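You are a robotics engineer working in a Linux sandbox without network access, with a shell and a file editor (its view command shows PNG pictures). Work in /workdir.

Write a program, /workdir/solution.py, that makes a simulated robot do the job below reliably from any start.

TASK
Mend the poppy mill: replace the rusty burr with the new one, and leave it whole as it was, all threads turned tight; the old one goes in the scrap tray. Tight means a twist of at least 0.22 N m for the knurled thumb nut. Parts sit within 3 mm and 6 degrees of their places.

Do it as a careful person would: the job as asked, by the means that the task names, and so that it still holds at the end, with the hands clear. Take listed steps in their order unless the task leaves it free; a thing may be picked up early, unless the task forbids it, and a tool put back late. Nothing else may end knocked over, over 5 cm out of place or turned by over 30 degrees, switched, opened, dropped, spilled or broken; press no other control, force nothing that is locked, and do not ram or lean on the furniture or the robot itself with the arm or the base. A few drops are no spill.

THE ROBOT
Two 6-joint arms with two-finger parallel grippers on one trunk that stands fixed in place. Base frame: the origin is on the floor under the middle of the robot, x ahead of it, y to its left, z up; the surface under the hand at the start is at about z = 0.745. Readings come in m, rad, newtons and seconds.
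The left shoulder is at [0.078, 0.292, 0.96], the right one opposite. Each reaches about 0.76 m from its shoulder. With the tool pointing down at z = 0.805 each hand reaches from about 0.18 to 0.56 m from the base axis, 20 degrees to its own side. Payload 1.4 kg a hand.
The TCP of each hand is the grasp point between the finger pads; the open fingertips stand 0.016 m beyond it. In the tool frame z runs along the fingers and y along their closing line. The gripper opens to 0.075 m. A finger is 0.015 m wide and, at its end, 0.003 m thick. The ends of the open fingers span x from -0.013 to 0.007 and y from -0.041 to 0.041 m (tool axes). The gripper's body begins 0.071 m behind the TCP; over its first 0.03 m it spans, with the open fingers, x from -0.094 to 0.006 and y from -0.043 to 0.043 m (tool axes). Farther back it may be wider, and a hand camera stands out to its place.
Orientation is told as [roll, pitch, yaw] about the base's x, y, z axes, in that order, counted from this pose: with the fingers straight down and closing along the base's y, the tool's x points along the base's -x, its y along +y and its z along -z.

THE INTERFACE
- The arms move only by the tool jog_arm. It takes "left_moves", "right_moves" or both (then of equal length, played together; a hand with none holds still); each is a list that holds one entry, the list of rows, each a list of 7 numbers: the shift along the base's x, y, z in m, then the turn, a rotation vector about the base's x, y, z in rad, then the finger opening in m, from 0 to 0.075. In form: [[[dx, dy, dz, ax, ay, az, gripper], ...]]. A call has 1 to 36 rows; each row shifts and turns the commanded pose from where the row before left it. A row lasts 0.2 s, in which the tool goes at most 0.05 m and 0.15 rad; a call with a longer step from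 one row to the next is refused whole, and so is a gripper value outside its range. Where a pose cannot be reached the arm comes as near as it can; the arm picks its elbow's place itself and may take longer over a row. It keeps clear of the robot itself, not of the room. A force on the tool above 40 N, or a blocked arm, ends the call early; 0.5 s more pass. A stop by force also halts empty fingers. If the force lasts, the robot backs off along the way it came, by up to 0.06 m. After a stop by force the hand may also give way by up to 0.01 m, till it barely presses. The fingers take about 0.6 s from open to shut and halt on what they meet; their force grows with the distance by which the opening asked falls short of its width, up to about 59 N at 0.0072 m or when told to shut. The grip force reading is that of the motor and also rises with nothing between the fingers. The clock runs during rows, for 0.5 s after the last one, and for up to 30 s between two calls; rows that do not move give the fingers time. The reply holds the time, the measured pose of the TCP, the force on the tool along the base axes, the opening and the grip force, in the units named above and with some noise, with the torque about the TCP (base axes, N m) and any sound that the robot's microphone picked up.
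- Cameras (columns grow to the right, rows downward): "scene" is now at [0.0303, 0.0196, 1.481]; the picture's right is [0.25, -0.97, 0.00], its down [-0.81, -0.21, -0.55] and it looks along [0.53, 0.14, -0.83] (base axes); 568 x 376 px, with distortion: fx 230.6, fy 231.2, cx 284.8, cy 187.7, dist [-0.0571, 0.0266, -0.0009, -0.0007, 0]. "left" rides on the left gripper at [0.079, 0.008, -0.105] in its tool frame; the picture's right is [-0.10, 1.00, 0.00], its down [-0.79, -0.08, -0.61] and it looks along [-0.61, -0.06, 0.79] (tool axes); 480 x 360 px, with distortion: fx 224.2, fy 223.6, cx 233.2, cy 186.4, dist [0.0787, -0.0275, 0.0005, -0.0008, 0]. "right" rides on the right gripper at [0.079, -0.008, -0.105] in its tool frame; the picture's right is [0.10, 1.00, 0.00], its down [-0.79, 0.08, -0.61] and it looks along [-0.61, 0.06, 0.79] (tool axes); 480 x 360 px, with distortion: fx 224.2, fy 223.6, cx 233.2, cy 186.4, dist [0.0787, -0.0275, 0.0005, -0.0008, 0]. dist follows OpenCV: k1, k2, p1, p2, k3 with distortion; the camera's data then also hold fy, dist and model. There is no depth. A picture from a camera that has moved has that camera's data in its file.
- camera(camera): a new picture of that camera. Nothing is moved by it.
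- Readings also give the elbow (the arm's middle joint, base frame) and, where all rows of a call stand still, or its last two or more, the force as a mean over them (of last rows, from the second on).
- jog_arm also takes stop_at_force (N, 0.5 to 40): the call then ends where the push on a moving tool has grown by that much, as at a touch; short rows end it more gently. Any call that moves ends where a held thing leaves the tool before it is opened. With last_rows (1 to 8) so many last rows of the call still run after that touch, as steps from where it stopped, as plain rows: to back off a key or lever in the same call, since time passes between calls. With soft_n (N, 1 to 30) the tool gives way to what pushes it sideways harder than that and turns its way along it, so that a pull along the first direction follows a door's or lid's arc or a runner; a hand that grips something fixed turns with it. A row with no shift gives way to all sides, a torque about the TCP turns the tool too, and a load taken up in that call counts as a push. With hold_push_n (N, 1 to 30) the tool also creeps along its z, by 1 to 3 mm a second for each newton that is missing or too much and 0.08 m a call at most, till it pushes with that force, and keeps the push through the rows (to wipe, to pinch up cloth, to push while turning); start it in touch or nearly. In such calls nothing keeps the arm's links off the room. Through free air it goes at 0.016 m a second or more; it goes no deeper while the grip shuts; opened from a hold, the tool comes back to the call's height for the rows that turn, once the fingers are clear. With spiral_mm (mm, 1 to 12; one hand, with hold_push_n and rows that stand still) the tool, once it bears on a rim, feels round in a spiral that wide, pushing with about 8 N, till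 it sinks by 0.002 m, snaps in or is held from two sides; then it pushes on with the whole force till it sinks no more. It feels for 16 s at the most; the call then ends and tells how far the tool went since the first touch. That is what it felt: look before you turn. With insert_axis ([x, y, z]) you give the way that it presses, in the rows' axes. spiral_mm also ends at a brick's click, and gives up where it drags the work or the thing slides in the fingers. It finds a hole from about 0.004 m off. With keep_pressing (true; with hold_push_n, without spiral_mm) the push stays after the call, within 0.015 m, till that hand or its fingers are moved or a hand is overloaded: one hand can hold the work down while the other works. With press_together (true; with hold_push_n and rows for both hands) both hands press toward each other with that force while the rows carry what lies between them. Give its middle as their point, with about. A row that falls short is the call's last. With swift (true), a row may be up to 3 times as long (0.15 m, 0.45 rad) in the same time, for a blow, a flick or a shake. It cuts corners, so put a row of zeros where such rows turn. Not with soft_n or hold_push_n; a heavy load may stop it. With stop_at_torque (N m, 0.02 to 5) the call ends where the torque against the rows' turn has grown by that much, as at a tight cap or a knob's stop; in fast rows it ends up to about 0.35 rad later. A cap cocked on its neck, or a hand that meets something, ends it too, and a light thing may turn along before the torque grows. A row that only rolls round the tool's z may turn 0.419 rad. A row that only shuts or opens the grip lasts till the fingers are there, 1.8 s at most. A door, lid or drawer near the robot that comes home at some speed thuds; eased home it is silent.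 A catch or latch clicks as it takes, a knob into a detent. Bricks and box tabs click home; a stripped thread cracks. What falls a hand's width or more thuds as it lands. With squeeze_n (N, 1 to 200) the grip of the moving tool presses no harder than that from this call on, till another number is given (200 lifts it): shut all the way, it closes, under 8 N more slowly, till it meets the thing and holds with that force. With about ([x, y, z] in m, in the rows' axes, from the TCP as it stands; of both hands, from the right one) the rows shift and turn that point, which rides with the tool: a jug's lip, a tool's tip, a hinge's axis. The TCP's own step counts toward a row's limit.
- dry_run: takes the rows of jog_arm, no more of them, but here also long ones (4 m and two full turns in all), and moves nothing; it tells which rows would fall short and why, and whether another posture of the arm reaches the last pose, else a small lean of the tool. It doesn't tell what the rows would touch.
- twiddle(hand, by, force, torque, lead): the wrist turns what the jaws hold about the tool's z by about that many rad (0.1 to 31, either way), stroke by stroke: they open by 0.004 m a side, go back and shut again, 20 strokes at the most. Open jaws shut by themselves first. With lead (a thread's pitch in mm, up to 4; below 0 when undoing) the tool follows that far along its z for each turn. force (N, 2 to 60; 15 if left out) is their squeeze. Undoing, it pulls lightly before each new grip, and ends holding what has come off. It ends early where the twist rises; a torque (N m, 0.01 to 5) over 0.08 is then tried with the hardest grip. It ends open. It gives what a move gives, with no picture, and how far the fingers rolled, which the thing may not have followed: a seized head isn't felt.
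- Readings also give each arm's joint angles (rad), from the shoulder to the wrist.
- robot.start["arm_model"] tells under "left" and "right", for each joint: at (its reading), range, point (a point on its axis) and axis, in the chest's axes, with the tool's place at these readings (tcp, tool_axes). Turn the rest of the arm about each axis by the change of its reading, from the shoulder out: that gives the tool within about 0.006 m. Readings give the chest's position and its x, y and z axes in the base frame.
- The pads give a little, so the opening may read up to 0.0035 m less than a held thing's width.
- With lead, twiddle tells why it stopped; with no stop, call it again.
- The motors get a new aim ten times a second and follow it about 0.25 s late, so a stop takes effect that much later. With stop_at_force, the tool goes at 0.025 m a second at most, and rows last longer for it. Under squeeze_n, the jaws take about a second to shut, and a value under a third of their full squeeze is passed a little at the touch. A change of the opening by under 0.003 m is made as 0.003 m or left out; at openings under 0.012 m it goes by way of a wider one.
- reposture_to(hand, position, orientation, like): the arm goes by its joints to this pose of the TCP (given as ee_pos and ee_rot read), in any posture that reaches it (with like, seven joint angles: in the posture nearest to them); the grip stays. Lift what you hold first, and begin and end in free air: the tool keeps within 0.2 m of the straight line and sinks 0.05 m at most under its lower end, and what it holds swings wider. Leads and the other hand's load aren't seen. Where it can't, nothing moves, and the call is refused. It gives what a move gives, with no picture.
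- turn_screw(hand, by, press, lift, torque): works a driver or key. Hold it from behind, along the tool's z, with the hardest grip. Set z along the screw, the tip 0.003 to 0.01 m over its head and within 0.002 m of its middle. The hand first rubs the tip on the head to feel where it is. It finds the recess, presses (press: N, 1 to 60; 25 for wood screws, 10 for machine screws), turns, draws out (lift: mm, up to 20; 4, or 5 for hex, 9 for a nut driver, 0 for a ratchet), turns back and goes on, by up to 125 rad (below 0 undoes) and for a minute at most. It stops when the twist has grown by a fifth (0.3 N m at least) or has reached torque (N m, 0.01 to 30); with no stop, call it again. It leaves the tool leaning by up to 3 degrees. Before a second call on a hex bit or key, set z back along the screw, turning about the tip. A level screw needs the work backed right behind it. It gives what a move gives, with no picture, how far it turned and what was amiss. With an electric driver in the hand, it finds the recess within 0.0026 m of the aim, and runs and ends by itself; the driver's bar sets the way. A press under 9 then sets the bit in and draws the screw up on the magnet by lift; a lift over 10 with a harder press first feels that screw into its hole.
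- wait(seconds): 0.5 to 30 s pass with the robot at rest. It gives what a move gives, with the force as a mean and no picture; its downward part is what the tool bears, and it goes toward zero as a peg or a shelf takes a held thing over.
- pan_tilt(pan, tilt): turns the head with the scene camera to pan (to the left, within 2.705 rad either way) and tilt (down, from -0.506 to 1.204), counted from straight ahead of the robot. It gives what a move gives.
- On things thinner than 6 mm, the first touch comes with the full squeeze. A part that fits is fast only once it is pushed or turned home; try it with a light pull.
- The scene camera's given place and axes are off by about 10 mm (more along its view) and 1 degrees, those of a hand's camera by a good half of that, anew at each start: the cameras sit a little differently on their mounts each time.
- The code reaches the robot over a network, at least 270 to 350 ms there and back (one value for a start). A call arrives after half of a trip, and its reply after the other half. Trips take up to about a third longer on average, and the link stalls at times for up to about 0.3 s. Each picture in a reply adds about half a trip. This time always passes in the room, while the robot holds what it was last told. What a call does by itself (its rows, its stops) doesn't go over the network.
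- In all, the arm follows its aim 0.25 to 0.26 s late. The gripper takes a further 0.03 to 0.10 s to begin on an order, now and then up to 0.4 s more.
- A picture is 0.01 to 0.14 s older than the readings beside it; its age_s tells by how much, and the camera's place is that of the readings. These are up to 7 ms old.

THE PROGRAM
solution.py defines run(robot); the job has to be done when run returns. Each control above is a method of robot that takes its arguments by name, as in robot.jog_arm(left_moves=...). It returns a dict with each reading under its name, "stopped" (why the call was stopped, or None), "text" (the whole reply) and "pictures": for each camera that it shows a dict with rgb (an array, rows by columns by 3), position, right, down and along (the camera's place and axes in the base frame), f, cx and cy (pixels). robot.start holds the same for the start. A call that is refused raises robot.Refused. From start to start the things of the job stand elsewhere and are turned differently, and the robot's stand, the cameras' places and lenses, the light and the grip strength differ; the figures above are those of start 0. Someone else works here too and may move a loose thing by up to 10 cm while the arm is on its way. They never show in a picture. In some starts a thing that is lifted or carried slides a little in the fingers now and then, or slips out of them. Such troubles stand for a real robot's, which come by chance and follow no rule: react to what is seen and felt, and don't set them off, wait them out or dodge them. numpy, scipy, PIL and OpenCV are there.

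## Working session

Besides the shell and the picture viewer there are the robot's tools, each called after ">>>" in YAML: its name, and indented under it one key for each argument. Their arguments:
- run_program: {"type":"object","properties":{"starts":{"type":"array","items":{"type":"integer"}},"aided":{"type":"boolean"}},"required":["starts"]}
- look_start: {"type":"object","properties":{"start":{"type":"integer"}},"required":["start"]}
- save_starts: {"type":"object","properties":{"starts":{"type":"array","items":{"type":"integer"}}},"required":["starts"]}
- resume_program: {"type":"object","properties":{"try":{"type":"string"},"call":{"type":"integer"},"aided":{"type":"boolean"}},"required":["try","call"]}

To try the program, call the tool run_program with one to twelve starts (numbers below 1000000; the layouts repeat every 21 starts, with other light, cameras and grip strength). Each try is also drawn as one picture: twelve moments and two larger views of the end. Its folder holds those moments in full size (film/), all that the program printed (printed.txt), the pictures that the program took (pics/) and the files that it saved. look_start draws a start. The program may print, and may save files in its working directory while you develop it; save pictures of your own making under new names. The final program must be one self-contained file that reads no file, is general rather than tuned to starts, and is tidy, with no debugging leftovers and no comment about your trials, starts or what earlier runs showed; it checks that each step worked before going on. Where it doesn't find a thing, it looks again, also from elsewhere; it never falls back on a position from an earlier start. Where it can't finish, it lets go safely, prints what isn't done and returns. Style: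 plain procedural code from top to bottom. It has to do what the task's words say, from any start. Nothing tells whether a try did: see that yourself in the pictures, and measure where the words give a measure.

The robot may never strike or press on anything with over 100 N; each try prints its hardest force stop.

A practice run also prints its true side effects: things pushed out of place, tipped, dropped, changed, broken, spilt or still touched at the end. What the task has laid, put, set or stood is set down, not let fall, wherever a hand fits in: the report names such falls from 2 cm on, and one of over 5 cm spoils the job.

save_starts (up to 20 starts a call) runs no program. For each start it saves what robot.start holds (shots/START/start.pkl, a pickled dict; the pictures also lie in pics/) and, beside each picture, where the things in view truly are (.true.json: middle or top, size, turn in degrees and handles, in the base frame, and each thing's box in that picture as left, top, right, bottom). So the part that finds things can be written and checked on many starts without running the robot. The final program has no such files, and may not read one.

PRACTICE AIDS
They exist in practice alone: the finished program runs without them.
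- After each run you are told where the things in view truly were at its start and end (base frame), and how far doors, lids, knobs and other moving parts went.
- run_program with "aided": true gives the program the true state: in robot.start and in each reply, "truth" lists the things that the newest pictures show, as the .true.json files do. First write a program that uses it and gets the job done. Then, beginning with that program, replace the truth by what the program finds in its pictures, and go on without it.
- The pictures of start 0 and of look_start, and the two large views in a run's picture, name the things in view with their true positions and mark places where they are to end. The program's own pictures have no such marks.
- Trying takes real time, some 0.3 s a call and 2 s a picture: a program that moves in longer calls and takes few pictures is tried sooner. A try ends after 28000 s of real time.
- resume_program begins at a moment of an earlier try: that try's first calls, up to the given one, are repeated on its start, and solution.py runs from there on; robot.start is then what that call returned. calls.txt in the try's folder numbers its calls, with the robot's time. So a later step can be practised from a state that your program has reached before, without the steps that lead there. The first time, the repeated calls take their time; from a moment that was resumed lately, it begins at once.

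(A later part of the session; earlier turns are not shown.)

View /workdir/v/a.png

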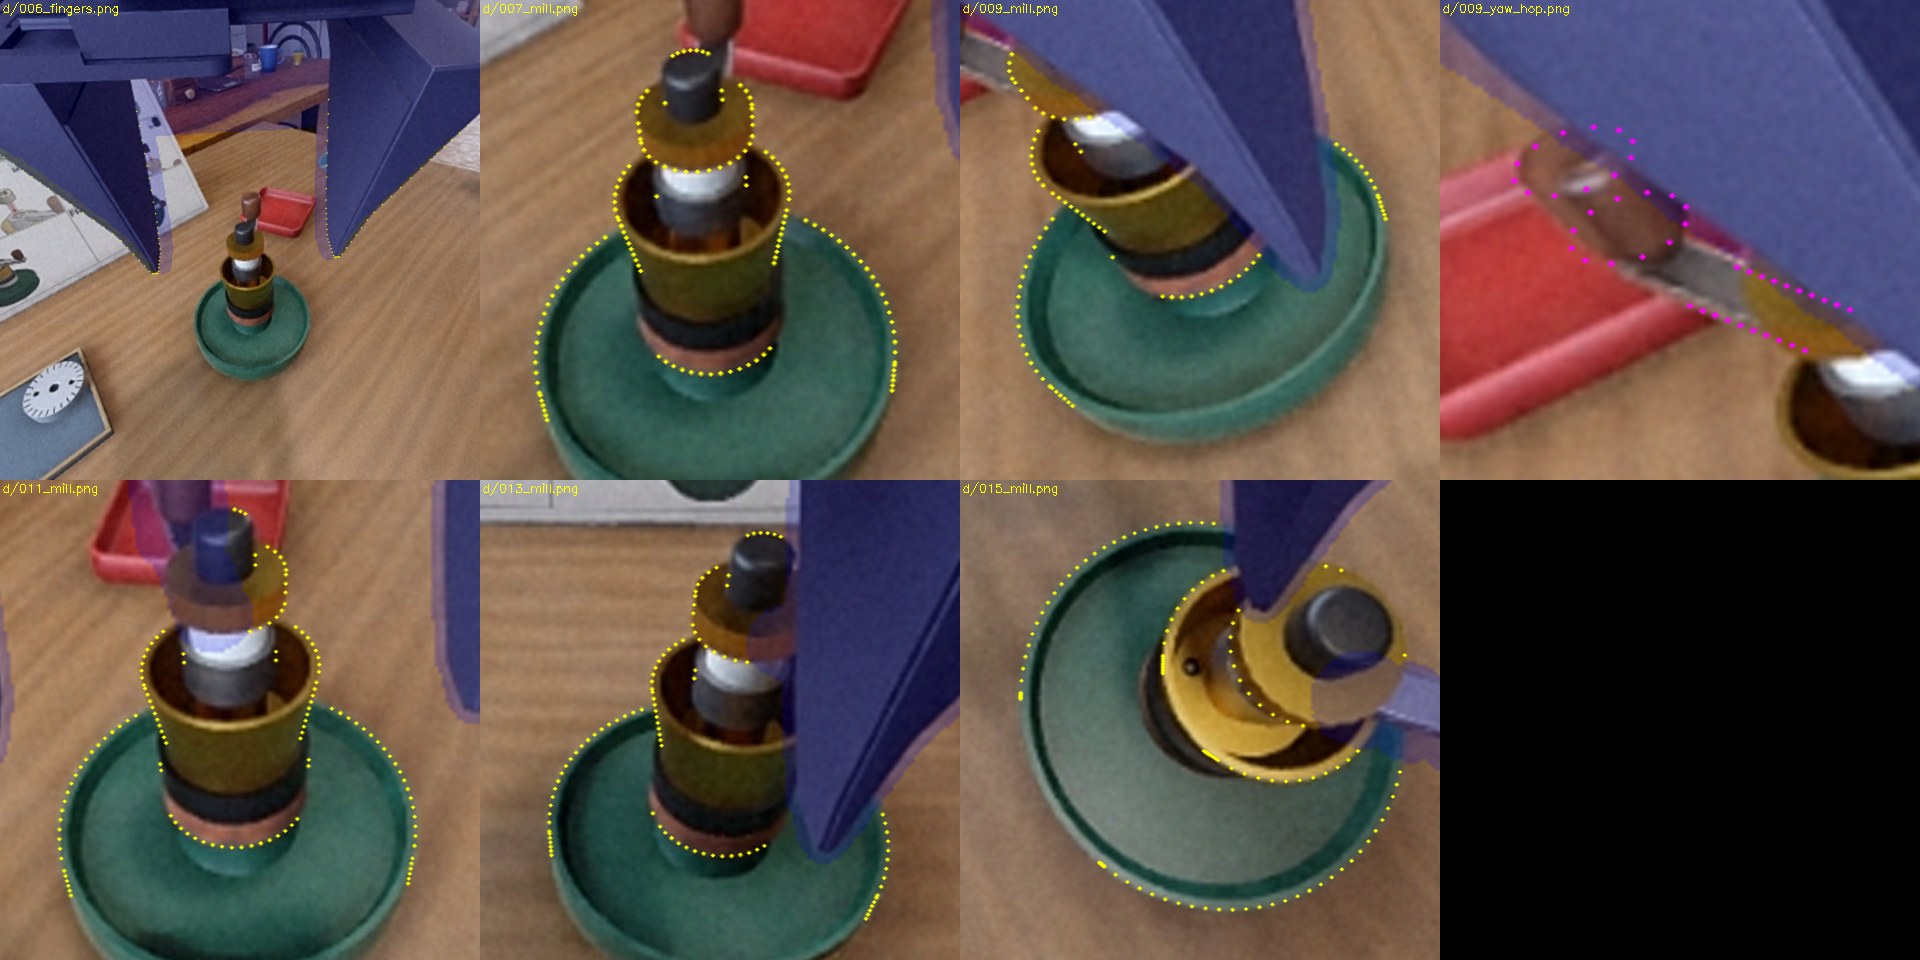

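```bash
cd /workdir; cat > ed.py <<'E'
import glob
def rep(old,new,count=1):
    hits=[f for f in sorted(glob.glob('/workdir/src/*.py')) if old in open(f).read()]
    n=sum(open(f).read().count(old) for f in hits)
    assert n==count or (count==0 and n),(n,old[:70])
    for f in hits:
        s=open(f).read().replace(old,new); open(f,'w').write(s)
def func(name,new):
    import re
    for f in sorted(glob.glob('/workdir/src/*.py')):
        s=open(f).read(); m=re.search(r'^def '+name+r'\(.*?(?=^\S|\Z)',s.replace('\n','\n'),re.S|re.M)
        if m:
            a=m.start(); m2=re.search(r'^\S',s[a+1:],re.M); k=s.index('\n',a); m2=re.search(r'^\S',s[k:],re.M); b=k+m2.start() if m2 else len(s)
            open(f,'w').write(s[:a]+(new.strip('\n')+('\n\n\n' if m2 else '\n') if new.strip() else '')+s[b:]); return
    raise KeyError(name)
E
python - <<'E'
from ed import *
rep('[(66.8, 6.8, 68, 10), (68, 10, 67.9, 29.2)]','[(67.3, 7.2, 67.9, 29.2)]')
rep('[(8.8, 0, 8.8, 14.4), (8.8, 14.4, 7.6, 15.8)]','[(8.8, 0, 8.4, 15.5)]')
func('mill_shape','''
def mill_shape():
    """The foot with the parts that are on it and what shows of the axle, as one thing."""
    bands = list(world.foot.bands) + [np.array([18, 29.2, 18, 42]) * MM]
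    extras = []
    for part in world.stack:
        lift = np.array([0, part.p[2], 0, part.p[2]])
        bands += list(part.bands + lift)
        extras += [(part.R @ middle, band + lift) for middle, band in part.extras if world.crank_yaw is not None]
    if bands[-1][3] < AXLE_TOP:
        bands.append([AXLE_RADIUS, bands[-1][3], AXLE_RADIUS, AXLE_TOP - 0.4 * MM])
    return SimpleNamespace(bands=np.array(bands), extras=extras, p=world.foot.p, R=np.eye(3), bore=0, power=2)
''')
rep('extras=[(x * MM, np.array(band) * MM) for x, band in extras]','extras=[(np.array([x, 0, 0]) * MM, np.array(band) * MM) for x, band in extras]')
func('cones','''
def cones(thing):
    """The middle of each cone of a thing in its own axes, with the cone's band."""
    return [(np.zeros(3), band) for band in thing.bands] + thing.extras


def cone_points(middle, band, power=2):
    unit = circle(24, power)
    return middle + np.r_[unit * band[0] + band[1] * UP, unit * band[2] + band[3] * UP]
''')
func('masked','''
def masked(view, things):
    """The view with these things blanked out."""
    result = SimpleNamespace(**vars(view))
    result.mask = view.mask.copy()
    for thing in things:
        for middle, band in cones(thing):
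            paint(result.mask, view, thing.p + cone_points(middle, band, thing.power) @ thing.R.T)
    return result
''')
rep('''    if thing.bore:
        pieces''','''    for middle, band in thing.extras:
        paint(cover, view, p + cone_points(middle, band) @ R.T, int(np.searchsorted(thing.bands[:, 3], band[1])))
    if thing.bore:
        pieces''')
rep('''masked(view, [arm.part] if arm.part else [], [world.hopper] if world.hopper.place == "mill" else [])''','masked(view, [arm.part] if arm.part else [])')
rep('edges.tint[edges.level < 2]','edges.tint[edges.level == 0]')
rep('(edges.level != 2) & (edges.level < levels)','(edges.level != 1) & (edges.level < levels)')
rep('edges_at(change, 2)','edges_at(change, 1)')
rep('fit(masked(view, [], [part]), part,','fit(view, part,')
rep('''    Tells whether they stood out."""''','''    Gives how well they stand out there, or 0 if they do not."""''')
rep('''    if scores[best] < 0.12:
        return False''','''    if scores[best] < 0.12:
        return 0.0''')
rep('''* DEG) * UP)
    return True''','''* DEG) * UP)
    return scores[best]''')
func('calibrate','''
def calibrate(arm, angles):
    """Look at the mill from several sides (yaw, lean) to learn the arm's errors. Gives the views."""
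    views, mounted = [], False
    for yaw, lean in angles * 2:
        gaze(arm, world.foot.p + 0.05 * UP, yaw * DEG * arm.side, lean * DEG, 0.195 if views else 0.23)
        mounted = mounted or calibrate_camera(arm)
        if mounted:
            view = look(arm)
            views += [view] * sight_mill(arm, view)
        if len(views) == len(angles):
            return views
    raise Trouble(f"the {arm.name} camera does not make out the mill")


def find_crank(views):
    sightings = [(measure_yaw(view, world.hopper, np.pi), yaw_of(world.hopper.R)) for view in views]
    score, yaw = max(sightings)
    if not score:
        raise Trouble("the crank cannot be made out")
    world.crank_yaw, world.hopper.R = yaw, turn(yaw * UP)
''')
rep('calibrate(world.left, [(0, 8), (-70, 0), (-20, 12), (45, 0), (100, -20)])','find_crank(calibrate(world.left, [(0, 10), (-55, 12), (-105, -12), (50, 12), (105, -20)]))')
func('obstacles','''
def obstacles(ignored):
    """Upright cylinders (x, y, radius, top) round all that stands on the table but the ignored
    things. Of an ignored mill the crank's knob still counts."""
    solids = [(thing, cones(thing)) for thing in world.things
              if thing.place == "table" and thing is not world.foot and thing not in ignored]
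    mill = mill_shape()
    solids.append((mill, mill.extras[-1:] if world.foot in ignored else cones(mill)))
    rows = [[*(thing.p + thing.R @ middle)[:2], max(r0, r1) * (1 if thing.power == 2 else 1.35), thing.p[2] + top]
            for thing, parts in solids for middle, (r0, _, r1, top) in parts]
    return np.array(rows + [[*world.board[:2], 0.115, 0.012]] * (world.new not in ignored)).reshape(-1, 4)
''')
rep('obstacles([part, world.foot] + world.stack if on_mill else [part])','obstacles([part, world.foot] if on_mill else [part])')
rep('cylinders = obstacles([] if part.place == "hand" else [part])','cylinders = obstacles([])')
E
cat > solution.py <<'E'
import sys
sys.path.insert(0,'/workdir')
import dev
def run(robot):
    dev.run(robot)
E
python replay.py 023_start12; tail -n 3 /tmp/replay.txt
```

```text
 15  27.9    yaw 0.34714053352395974 hopper rel=[ 0.   0.  91.5] yaw=-51.9 tilt=[0. 0.] ERR=[ 0.   0.  -0.5] tyaw=-52.0 ttilt=0
 15  27.9  > pull_off cap
end of record
```

>>> run_program:
  starts: [0,12,2]
  aided: true

```text
start 0: the program ran to its end; ended at 308 s after 171 calls; force stops 0; side effects: pm hopper is still touched; picture: runs/024_start0/film.png
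truly, at the start (base frame, m): poppy mill foot middle [0.441, 0.165, 0.821], turned -83.0 degrees; new burr middle [0.528, 0.369, 0.757], turned -105.0 degrees; dark runner middle [0.441, 0.165, 0.809], turned -83.0 degrees; brass hopper middle [0.441, 0.165, 0.837], turned -83.0 degrees; mill crank middle [0.445, 0.131, 0.868], turned -83.0 degrees; thrust collar middle [0.441, 0.165, 0.867], turned -83.0 degrees; knurled thumb nut middle [0.441, 0.165, 0.88], turned -83.0 degrees; axle cap middle [0.441, 0.165, 0.896], turned -83.0 degrees; rusty burr middle [0.441, 0.165, 0.793], turned -83.0 degrees; scrap top [0.543, -0.088, 0.749], turned -113.0 degrees; serviette middle [0.544, -0.363, 0.766], its own corners [[0.512, -0.341, 0.746], [0.521, -0.447, 0.746], [0.634, -0.363, 0.757], [0.534, -0.266, 0.746]], 22% lying open; scrap tray middle [0.543, -0.088, 0.756], turned -113.0 degrees; spares board middle [0.528, 0.369, 0.75], turned -105.0 degrees
truly, at the end (base frame, m): poppy mill foot middle [0.441, 0.165, 0.821], turned -83.0 degrees; new burr middle [0.528, 0.369, 0.757], turned -105.0 degrees; dark runner middle [0.441, 0.165, 0.809], turned -84.0 degrees; brass hopper middle [0.441, 0.164, 0.912], turned -83.0 degrees; mill crank middle [0.447, 0.13, 0.943], turned -83.0 degrees; thrust collar middle [0.263, 0.227, 0.751], turned -84.0 degrees; knurled thumb nut middle [0.34, 0.267, 0.752], turned 79.0 degrees; axle cap middle [0.318, 0.205, 0.753], turned -83.0 degrees; rusty burr middle [0.442, 0.165, 0.793], turned -84.0 degrees; scrap top [0.543, -0.088, 0.749], turned -113.0 degrees; spares board middle [0.528, 0.369, 0.75], turned -105.0 degrees; scrap tray middle [0.543, -0.088, 0.756], turned -113.0 degrees; mill leaflet middle [0.756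, 0.094, 0.878], turned -91.0 degrees; serviette middle [0.544, -0.363, 0.766], its own corners [[0.512, -0.341, 0.746], [0.521, -0.447, 0.746], [0.634, -0.363, 0.757], [0.534, -0.266, 0.746]], 22% lying open
EXC Trouble('the hopper does not come off')
calls 171 t 308.3 real 559

start 12: the program ran to its end; ended at 305 s after 159 calls; force stops 0; side effects: pm hopper is still touched; picture: runs/024_start12/film.png
truly, at the start (base frame, m): poppy mill foot middle [0.44, -0.034, 0.821], turned -52.0 degrees; new burr middle [0.54, 0.156, 0.757], turned -119.0 degrees; dark runner middle [0.44, -0.034, 0.809], turned -52.0 degrees; brass hopper middle [0.44, -0.034, 0.837], turned -52.0 degrees; mill crank middle [0.461, -0.06, 0.868], turned -52.0 degrees; thrust collar middle [0.44, -0.034, 0.867], turned -52.0 degrees; knurled thumb nut middle [0.44, -0.034, 0.88], turned -52.0 degrees; axle cap middle [0.44, -0.034, 0.896], turned -52.0 degrees; rusty burr middle [0.44, -0.034, 0.793], turned -52.0 degrees; scrap top [0.558, -0.236, 0.749], turned -73.0 degrees; scrap tray middle [0.558, -0.236, 0.756], turned -73.0 degrees; spares board middle [0.527, 0.182, 0.75], turned -99.0 degrees; serviette middle [0.544, -0.513, 0.766], its own corners [[0.512, -0.491, 0.746], [0.52, -0.598, 0.746], [0.634, -0.513, 0.757], [0.534, -0.416, 0.746]], 22% lying open
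truly, at the end (base frame, m): poppy mill foot middle [0.44, -0.034, 0.821], turned -52.0 degrees; new burr middle [0.54, 0.156, 0.757], turned -119.0 degrees; dark runner middle [0.44, -0.034, 0.809], turned -52.0 degrees; brass hopper middle [0.44, -0.034, 0.917], turned -53.0 degrees; mill crank middle [0.461, -0.061, 0.948], turned -53.0 degrees; thrust collar middle [0.344, 0.11, 0.751], turned -53.0 degrees; knurled thumb nut middle [0.285, 0.017, 0.752], turned -74.0 degrees; axle cap middle [0.344, 0.048, 0.753], turned -71.0 degrees; rusty burr middle [0.44, -0.034, 0.793], turned -52.0 degrees; scrap top [0.558, -0.236, 0.749], turned -73.0 degrees; spares board middle [0.527, 0.182, 0.75], turned -99.0 degrees; scrap tray middle [0.558, -0.236, 0.756], turned -73.0 degrees; mill leaflet middle [0.782, 0.036, 0.878], turned -93.0 degrees; serviette middle [0.544, -0.513, 0.766], its own corners [[0.512, -0.491, 0.746], [0.52, -0.598, 0.746], [0.634, -0.513, 0.757], [0.534, -0.416, 0.746]], 22% lying open
EXC Trouble('the hopper does not come off')
calls 159 t 305.1 real 583

start 2: the program ran to its end; ended at 220 s after 100 calls; force stops 0; side effects: none; picture: runs/024_start2/film.png
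truly, at the start (base frame, m): poppy mill foot middle [0.309, 0.133, 0.821], turned -77.0 degrees; new burr middle [0.524, 0.298, 0.757], turned -91.0 degrees; dark runner middle [0.309, 0.132, 0.809], turned -77.0 degrees; brass hopper middle [0.309, 0.132, 0.837], turned -77.0 degrees; mill crank middle [0.317, 0.1, 0.868], turned -77.0 degrees; knurled thumb nut middle [0.309, 0.133, 0.88], turned -77.0 degrees; axle cap middle [0.309, 0.133, 0.896], turned -77.0 degrees; rusty burr middle [0.309, 0.132, 0.793], turned -77.0 degrees; scrap top [0.498, -0.144, 0.749], turned -95.0 degrees; serviette middle [0.544, -0.413, 0.766], its own corners [[0.512, -0.391, 0.746], [0.521, -0.497, 0.746], [0.634, -0.413, 0.757], [0.534, -0.316, 0.746]], 22% lying open; scrap tray middle [0.498, -0.144, 0.756], turned -95.0 degrees; spares board middle [0.524, 0.298, 0.75], turned -91.0 degrees
truly, at the end (base frame, m): poppy mill foot middle [0.309, 0.132, 0.821], turned -77.0 degrees; new burr middle [0.524, 0.298, 0.757], turned -91.0 degrees; dark runner middle [0.309, 0.132, 0.809], turned -77.0 degrees; brass hopper middle [0.309, 0.133, 0.837], turned -78.0 degrees; mill crank middle [0.316, 0.099, 0.868], turned -78.0 degrees; thrust collar middle [0.239, 0.319, 0.751], turned -46.0 degrees; knurled thumb nut middle [0.293, 0.276, 0.752], turned 95.0 degrees; axle cap middle [0.227, 0.237, 0.753], turned -62.0 degrees; rusty burr middle [0.309, 0.132, 0.793], turned -77.0 degrees; scrap top [0.498, -0.144, 0.749], turned -95.0 degrees; spares board middle [0.524, 0.298, 0.75], turned -91.0 degrees; serviette middle [0.544, -0.413, 0.766], its own corners [[0.512, -0.391, 0.746], [0.521, -0.497, 0.746], [0.634, -0.413, 0.757], [0.534, -0.316, 0.746]], 22% lying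 open; blue shorts middle [0.589, 0.625, 0.78], its own corners (two of the hem, then the upper outer ends) [[0.548, 0.633, 0.746], [0.56, 0.534, 0.746], [0.671, 0.525, 0.75], [0.702, 0.653, 0.748]], the middle of its top edge [0.617, 0.561, 0.746], 18% lying open
EXC Trouble('the left arm was stopped on its way')
calls 100 t 220.2 real 429
```

```bash
cd /workdir && ls && wc -l src/*.py && cat src/a_base.py
```

```text
__pycache__
cal1.pkl
cal1.py
cal2.py
d
dev.py
ed.py
fdata.pkl
fing.pkl
fingerba.py
fingerba2.py
hooks.py
kin0.py
lay.py
lib0.py
millba.py
mont.py
mot.py
pics
plt0.py
replay.py
runs
shots
solution.py
src
start0
tab.py
v
vis0.py
  411 src/a_base.py
  328 src/b_vision.py
  105 src/c_plan.py
  514 src/d_steps.py
 1358 total
"""Mends the poppy mill.

The left hand takes the mill apart, parks the parts on the table and builds it up again with the
new burr. The right hand takes the rusty burr to the scrap tray.

The arms are soft and their readings are off, so every picture of the mill also corrects a model
of the arm that took it. Heights are counted from the table top, and the place of a hand is its
grip point, just behind the finger tips.
"""
from types import SimpleNamespace

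import cv2
import numpy as np
from numpy.linalg import inv, norm, solve
from scipy.spatial.transform import Rotation

MM = 0.001
DEG = np.pi / 180
UP = np.array([0.0, 0.0, 1.0])
TABLE = 0.745

# The arms. The joints give like springs, and friction keeps them short of their aim.
JOINTS = [0, 1, 3, 4, 5, 6]
STIFFNESS = np.array([80.0, 80.0, 80.0, 10.0, 10.0, 10.0])
FRICTION = np.array([0.008, 0.021, 0.019, 0.014, 0.011, 0.009])
LAG = np.array([0.0, 0.0, 0.0, 0.09, 0.09, 0.09])
LEAST_MOVE = np.array([0.0015, 0.003, 0.004, 0.003, 0.003, 0.003])

# Errors of an arm's readings: joint zeros, sag under the reach and under the hand's own weight,
# place of the base, seat of the hand, and a remainder that holds only near one posture.
USUAL_ERRORS = np.r_[np.zeros(6), 0, 0.07, 0, 0.08, 0.04, 0, 0, 0.05, 0.06, 0.03, 0, 0, np.zeros(15)]
ERROR_SPREAD = np.r_[[0.035] * 6, [0.04] * 12, 0.015, 0.015, 0.005, [0.001] * 3, [0.008] * 3,
                     [0.0007] * 3, [0.004] * 3]
REMAINDER = slice(27, 33)

# The hand, in tool axes from the grip point. A finger's outline is given from its pad.
DOWN = np.diag([-1.0, 1.0, -1.0])
GRIP_POINT = np.array([0.0, 0.0, 10.0]) * MM
HAND_MASS = np.array([-40.0, 0.0, -120.0]) * MM
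WIDE_OPEN = 0.075
FINGER = np.array([[-55.9, 2.4, -52.1], [-34.5, 1.0, -27.4], [-15.2, 0.1, -4.0], [-4.8, 0.0, 6.0], [6.0, 0.0, 6.0],
                   [6.0, 2.6, 6.0], [7.3, 6.5, -22.0], [7.8, 15.5, -45.0], [8.1, 20.6, -58.0]]) * MM
FINGER_ROOT = np.array([[9.0, 27.0, -70.0], [9.0, 27.0, -85.0], [-75.0, 3.0, -76.0]]) * MM
RAIL = np.array([[9.0, -70.0, -68.0], [9.0, 70.0, -68.0], [9.0, 70.0, -110.0], [9.0, -70.0, -110.0]]) * MM
BODY = np.r_[np.mgrid[-100:12:7j, -75:75:9j, -66:-65].reshape(3, -1).T,
             np.mgrid[54:104:3j, -28:28:3j, -140:-90:3j].reshape(3, -1).T] * MM

# The mill.
AXLE_TOP = 0.152
AXLE_RADIUS = 0.004
PITCH = 0.00125
FREE_TURNS = 5.6
TWIST = 0.40

world = SimpleNamespace()


class Trouble(Exception):
    """A step did not work."""


class Slipped(Trouble):
    """The held part has left the fingers."""


# ---------------------------------------------------------------- geometry

def turn(vector):
    return cv2.Rodrigues(np.asarray(vector, float))[0]


def turn_of(R):
    return Rotation.from_matrix(R).as_rotvec()


def axes_of(vectors):
    u, _, v = np.linalg.svd(np.array(vectors, float).T)
    return u @ v


def wrap(angle, period=2 * np.pi):
    return (angle + period / 2) % period - period / 2


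def attitude(yaw, lean):
    """Tool axes. With a positive lean the fingers point forward, away from the hand's camera."""
    return turn(yaw * UP) @ turn([0, -lean, 0]) @ DOWN


def yaw_of(R):
    return np.arctan2(-R[0, 1], R[1, 1])


def heading(yaw):
    return np.array([np.cos(yaw), np.sin(yaw), 0.0])


def circle(count, power=2):
    """Points round a unit circle, or with a high power round a square with blunt corners."""
    angles = np.arange(count) * 2 * np.pi / count
    points = np.c_[np.cos(angles), np.sin(angles), np.zeros(count)]
    return points / norm(points, power, axis=1)[:, None]


def subdivide(corners, count):
    """Evenly spread points on each stretch between corners, and the way the line runs at each."""
    steps = np.diff(corners, axis=0)
    shares = (np.arange(count)[:, None] + 0.5) / count
    return (corners[:-1, None] + shares * steps[:, None]).reshape(-1, 3), np.repeat(steps, count, axis=0)


def both_fingers(points, opening):
    points = points + [0, opening / 2, 0]
    return np.r_[points, points * [1, -1, 1]]


# ---------------------------------------------------------------- the things of the job

def make_thing(name, bands, hue, seat=0, grip=0, width=0, bore=0, marks=None, extras=(), power=2):
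    """Sizes in mm. A band is a cone (low radius, low z, high radius, high z) and an extra is one
    that stands out along the thing's x. The hue weighs log colours to tell the table from it."""
    return SimpleNamespace(name=name, bands=np.array(bands) * MM, hue=np.array(hue, np.float32), seat=seat * MM,
                           grip=grip * MM, width=width * MM, bore=bore * MM, marks=marks, power=power,
                           extras=[(np.array([x, 0, 0]) * MM, np.array(band) * MM) for x, band in extras],
                           p=None, R=np.eye(3), place="table", left_at=None)


def rings(centres, radius, z):
    """Small level circles along a thing's x, as points and tangents."""
    unit = circle(12)
    points = np.concatenate([unit * radius + [x, 0, z] for x in centres]) * MM
    return points, np.tile(np.cross(UP, unit), (len(centres), 1))


def crank_marks():
    sides = [subdivide(np.array([[18.0, y, 45.0], [56.0, y, 45.0]]) * MM, 10) for y in (-7.0, 7.0)]
    return tuple(np.concatenate(column) for column in zip(*sides, rings([70], 11.5, 78), rings([70], 12, 58)))


def make_things():
    crank = [(x, (9, 40, 9, 46)) for x in (22, 34, 46, 58)] + [(70, (13, 44, 13, 80))]
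    burr = dict(bands=[(27, 0, 27, 12)], seat=42, grip=9.5, width=54, bore=4.5, marks=rings([-16, 16], 2.7, 12))
    world.foot = make_thing("mill", [(67.3, 7.2, 67.9, 29.2)], (3, -3, 0),
                            marks=rings([-16, 16], 2, 49))
    world.old = make_thing("rusty burr", hue=(0, 3, 0), **burr)
    world.new = make_thing("new burr", hue=(0, 0, -3), **burr)
    world.runner = make_thing("runner", [(27, 0, 27, 14)], (2.5, 0, 0), 54, 10.5, 54, 4.5, rings([-16, 16], 2, 20))
    world.hopper = make_thing("hopper", [(24, 0, 24, 6), (24, 6, 29.1, 36.7), (15, 36.7, 15, 48)], (0, 0, 2.5),
                              68, 31, 57, marks=crank_marks(), extras=crank)
    world.collar = make_thing("collar", [(12, 0, 12, 12)], (0, 0, -4), 116, 9.5, 24, 5)
    world.nut = make_thing("nut", [(17.8, 4, 17.8, 14)], (0, -2, 3), 128, 10.5, 35, 4)
    world.cap = make_thing("cap", [(8.8, 0, 8.4, 15.5)], (2, 0, 0), 143, 10.5, 18)
    world.tray = make_thing("scrap tray", [(55, 0, 55, 22)], (-2, 2, 0), power=14)
    world.stack = [world.old, world.runner, world.hopper, world.collar, world.nut, world.cap]
    world.things = [world.foot, world.tray, world.new] + world.stack
    for part in world.stack:
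        part.place = "mill"
    world.crank_yaw = None
    world.board = None


def mill_shape():
    """The foot with the parts that are on it and what shows of the axle, as one thing."""
    bands = list(world.foot.bands) + [np.array([18, 29.2, 18, 42]) * MM]
    extras = []
    for part in world.stack:
        lift = np.array([0, part.p[2], 0, part.p[2]])
        bands += list(part.bands + lift)
        extras += [(part.R @ middle, band + lift) for middle, band in part.extras if world.crank_yaw is not None]
    if bands[-1][3] < AXLE_TOP:
        bands.append([AXLE_RADIUS, bands[-1][3], AXLE_RADIUS, AXLE_TOP - 0.4 * MM])
    return SimpleNamespace(bands=np.array(bands), extras=extras, p=world.foot.p, R=np.eye(3), bore=0, power=2)


def move_mill(p):
    world.foot.p = np.array([p[0], p[1], 0.0])
    for part in world.stack:
        part.p = world.foot.p + (part.seat if part.p is None else part.p[2]) * UP


def cones(thing):
    """The middle of each cone of a thing in its own axes, with the cone's band."""
    return [(np.zeros(3), band) for band in thing.bands] + thing.extras


def cone_points(middle, band, power=2):
    unit = circle(24, power)
    return middle + np.r_[unit * band[0] + band[1] * UP, unit * band[2] + band[3] * UP]


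# ---------------------------------------------------------------- model of an arm

def make_arm(start, name, side):
    model = start["arm_model"][name]
    origin = np.array(start["chest position"]) - TABLE * UP
    axis = np.array(model["axis"])[JOINTS]
    low, high = np.array(model["range"])[JOINTS].T
    return SimpleNamespace(name=name, side=side, at=np.array(model["at"])[JOINTS], low=low, high=high,
                           point=np.array(model["point"])[JOINTS] + origin, axis=axis / norm(axis, axis=1)[:, None],
                           tcp=np.array(model["tcp"]) + origin, tool=axes_of(model["tool_axes"]),
                           errors=USUAL_ERRORS.copy(), doubt=np.diag(ERROR_SPREAD ** 2),
                           friction=FRICTION.copy(), bias=np.zeros(6), opening=WIDE_OPEN,
                           part=None, checked_at=None)


def forward(arm, q):
    """Pose and Jacobian of the TCP as the robot reckons them."""
    R, shift, axes, points = np.eye(3), np.zeros(3), [], []
    for axis, point, angle in zip(arm.axis, arm.point, q - arm.at):
        axes.append(R @ axis)
        points.append(R @ point + shift)
        R = R @ turn(axis * angle)
        shift = points[-1] - R @ point
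    p = R @ arm.tcp + shift
    return p, R @ arm.tool, np.c_[np.cross(axes, p - np.array(points)), axes].T


def sag_loads(arm, q):
    _, R, J = forward(arm, q)
    return -J[2], J[3:].T @ np.cross(UP, R @ HAND_MASS)


def true_pose(arm, q):
    """Pose and Jacobian of the grip point, with the arm's known errors taken out."""
    errors = arm.errors
    reach, wrist = sag_loads(arm, q)
    p, R, J = forward(arm, q + errors[0:6] + errors[6:12] * reach + errors[12:18] * wrist)
    lever = R @ (GRIP_POINT + errors[21:24])
    J[:3] += np.cross(J[3:].T, lever).T
    return p + lever + errors[18:21] + errors[27:30], turn(errors[30:33]) @ R @ turn(errors[24:27]), J


def error_slopes(arm):
    """How the hand's shift and turn depend on each of the arm's errors."""
    _, R, J = true_pose(arm, arm.q)
    reach, wrist = sag_loads(arm, arm.q)
    return np.c_[J, J * reach, J * wrist, np.eye(6, 3), np.kron(np.eye(2), R), np.eye(6)]


def bearing(arm, p):
    return np.arctan2(p[1] - arm.point[0, 1], p[0] - arm.point[0, 0])


def joints_for(arm, p, R, q=None):
    """Joint readings that truly give a pose, and the angle by which they stay within their ranges."""
    if q is None:
        out = bearing(arm, p)
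        q = np.array([-arm.side * out, 0.6, 1.6, 1.0, 1.57, arm.side * wrap(yaw_of(R) - out)])
    for _ in range(20):
        p_now, R_now, J = true_pose(arm, q)
        miss = np.r_[p - p_now, turn_of(R @ R_now.T)]
        if np.abs(miss).max() < 5e-5:
            return q, min((q - arm.low).min(), (arm.high - q).min())
        step = solve(J.T @ J + 1e-5 * np.eye(6), J.T @ miss)
        q = q + step * min(1.0, 0.4 / np.abs(step).max())
    return q, -1.0


def set_joints(arm, q):
    arm.q = q
    arm.p, arm.R, _ = true_pose(arm, q)
    if arm.part:
        arm.part.p, arm.part.R = arm.p + arm.R @ arm.hold_p, arm.R @ arm.hold_R


def read(reply):
    """Take over the readings. The tool's pose is read more finely than the joints, so both count."""
    weights = np.repeat([10.0, 1.0], 3)
    for arm in (world.left, world.right):
        q = np.array(reply[arm.name + "_joint angles"])[JOINTS]
        p, R, J = forward(arm, q)
        R_read = Rotation.from_euler("xyz", reply[arm.name + "_ee_rot"]).as_matrix() @ DOWN
        miss = np.r_[reply[arm.name + "_ee_pos"] - TABLE * UP - p, turn_of(R_read @ R.T)] * weights
        J = J * weights[:, None]
        set_joints(arm, q + solve(J.T @ J + np.eye(6), J.T @ miss))
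        arm.width = reply[arm.name + "_width"]


# ---------------------------------------------------------------- motion

def send(arm, commands, **options):
    """Play joint commands, one a row. Tells whether they ran to their end."""
    commands = np.clip(commands, arm.low + 0.01, arm.high - 0.01)
    p, R, _ = forward(arm, arm.command)
    rows = []
    for q in commands:
        p_next, R_next, _ = forward(arm, q)
        step = np.r_[p_next - p, turn_of(R_next @ R.T)].round(7)
        count = int(max(norm(step[:3]) / 0.049, norm(step[3:]) / 0.148) / (3 if options.get("swift") else 1)) + 1
        rows += [(step / count).tolist() + [float(arm.opening)]] * count
        p, R = p_next, R_next
    arm.command = commands[-1]
    for first in range(0, len(rows), 36):
        reply = world.robot.jog_arm(**{arm.name + "_moves": [rows[first:first + 36]]}, **options)
        read(reply)
        if reply["stopped"]:
            arm.command = arm.q
            break
    if arm.part and arm.width < arm.part.width - 0.006:
        part, arm.part = arm.part, None
        part.place = "lost"
        raise Slipped(f"the {part.name} slipped out of the fingers")
    return not reply["stopped"]


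def drive(arm, path, push=0.0, free=True, **options):
    """Follow a joint path, each joint led by its friction, and end by pushing down with a force.
    Moves through free air also teach how much lead each joint needs."""
    start = anchor = arm.q
    padded = np.vstack([start, path, path[-1]])
    way, commands = np.zeros(6), []
    for behind, q, ahead in zip(padded, path, padded[2:]):
        moved = np.abs(q - anchor) > LEAST_MOVE
        way, anchor = np.where(moved, np.sign(q - anchor), way), np.where(moved, q, anchor)
        commands.append(q + arm.bias + arm.friction * way + LAG * (ahead - behind) / 0.4)
    weight = -push * true_pose(arm, path[-1])[2][2] / STIFFNESS
    commands.append(path[-1] + arm.bias + arm.friction * way + weight)
    done = send(arm, commands, **options)
    if done and free and not push:
        short = np.clip(path[-1] - arm.q, -0.01, 0.01) * (np.abs(arm.q - start) > 0.02)
        arm.bias = arm.bias + 0.3 * short
        arm.friction = np.clip(arm.friction + 0.2 * short * way, 0.5 * FRICTION, 2 * FRICTION)
    return done


def pace(arm, path, step, swing=0.25):
    """Spread a joint path over rows of at most that step and swing, with a soft start and end."""
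    poses = [forward(arm, q) for q in path]
    lengths = np.cumsum([0] + [max(norm(b[0] - a[0]) / step, norm(turn_of(b[1] @ a[1].T)) / swing, 1e-9)
                               for a, b in zip(poses, poses[1:])])
    count = int(1.5 * lengths[-1]) + 1
    times = np.arange(1, count + 1) / count
    reached = (times - np.sin(2 * np.pi * times) / (4 * np.pi)) * lengths[-1]
    return [np.array([np.interp(length, lengths, column) for column in np.transpose(path)]) for length in reached]


def line(arm, p, R):
    """Joint path that takes the hand straight to a pose."""
    swing = turn_of(R @ arm.R.T)
    count = int(max(norm(p - arm.p) / 0.02, norm(swing) / 0.1)) + 1
    path = [arm.q]
    for share in np.arange(1, count + 1) / count:
        q, room = joints_for(arm, arm.p + share * (p - arm.p), turn(share * swing) @ arm.R, path[-1])
        if room < -0.05:
            raise Trouble(f"the {arm.name} hand cannot reach")
        path.append(q)
    return path


def column(arm, q, top):
    """Joint path straight up from a posture to a height, or as far as the arm reaches."""
    p, R, _ = true_pose(arm, q)
    path = [q]
    while p[2] < top - MM:
        p = p + min(0.008, top - p[2]) * UP
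        q, room = joints_for(arm, p, R, q)
        if room < 0.015:
            break
        path.append(q)
    return path


def go(arm, p, R, step=0.04, **options):
    return drive(arm, pace(arm, line(arm, p, R), step, 0.13), **options)


def travel(arm, p, R):
    """Go up, across above everything on the table, and down to a pose."""
    goal, room = joints_for(arm, p, R)
    if room < 0:
        raise Trouble(f"the {arm.name} hand cannot reach")
    top = AXLE_TOP + 0.028 + (arm.part.grip if arm.part else 0.012)
    rise, sink = column(arm, arm.q, top), column(arm, goal, top)[::-1]
    legs = [leg for leg in (rise, np.linspace(rise[-1], sink[0], 12), sink) if len(leg) > 1]
    if not drive(arm, [q for leg in legs for q in pace(arm, leg, 0.06)], swift=True):
        raise Trouble(f"the {arm.name} arm was stopped on its way")


def nudge(arm, p, tolerance, push=0.0):
    """Close in on a point with the shoulder and the wrist while friction holds the other joints."""
    last_way = np.zeros(6)
    for _ in range(6):
        miss = p - arm.p
        level = push > 0 or abs(miss[2]) < 1.2 * MM
        if level and norm(miss[:2]) < tolerance:
            return
        J = true_pose(arm, arm.q)[2][:3]
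        change = np.zeros(6)
        if level:
            change[3:5] = solve(J[:2, 3:5], miss[:2])
        else:
            change[[1, 3, 4]] = solve(J[:, [1, 3, 4]], miss)
        change[np.abs(change) * norm(J, axis=0) < 0.6 * tolerance] = 0
        way = np.sign(change)
        fresh = arm.q + arm.bias + change + 0.6 * arm.friction * way - push * J[2] / STIFFNESS
        send(arm, [np.where(way * last_way > 0, arm.command + 0.8 * change, fresh)])
        last_way = way


def go_exactly(arm, p, R, tolerance, step=0.04):
    for _ in range(3):
        go(arm, p, R, step)
        if norm(p - arm.p) < 0.004 and norm(turn_of(R @ arm.R.T)) < 0.02:
            break
    nudge(arm, p, tolerance)


def set_fingers(arm, opening):
    """Work the fingers, with the arm relaxed where it stands."""
    arm.opening = min(opening, WIDE_OPEN)
    send(arm, [arm.q + arm.bias])
```

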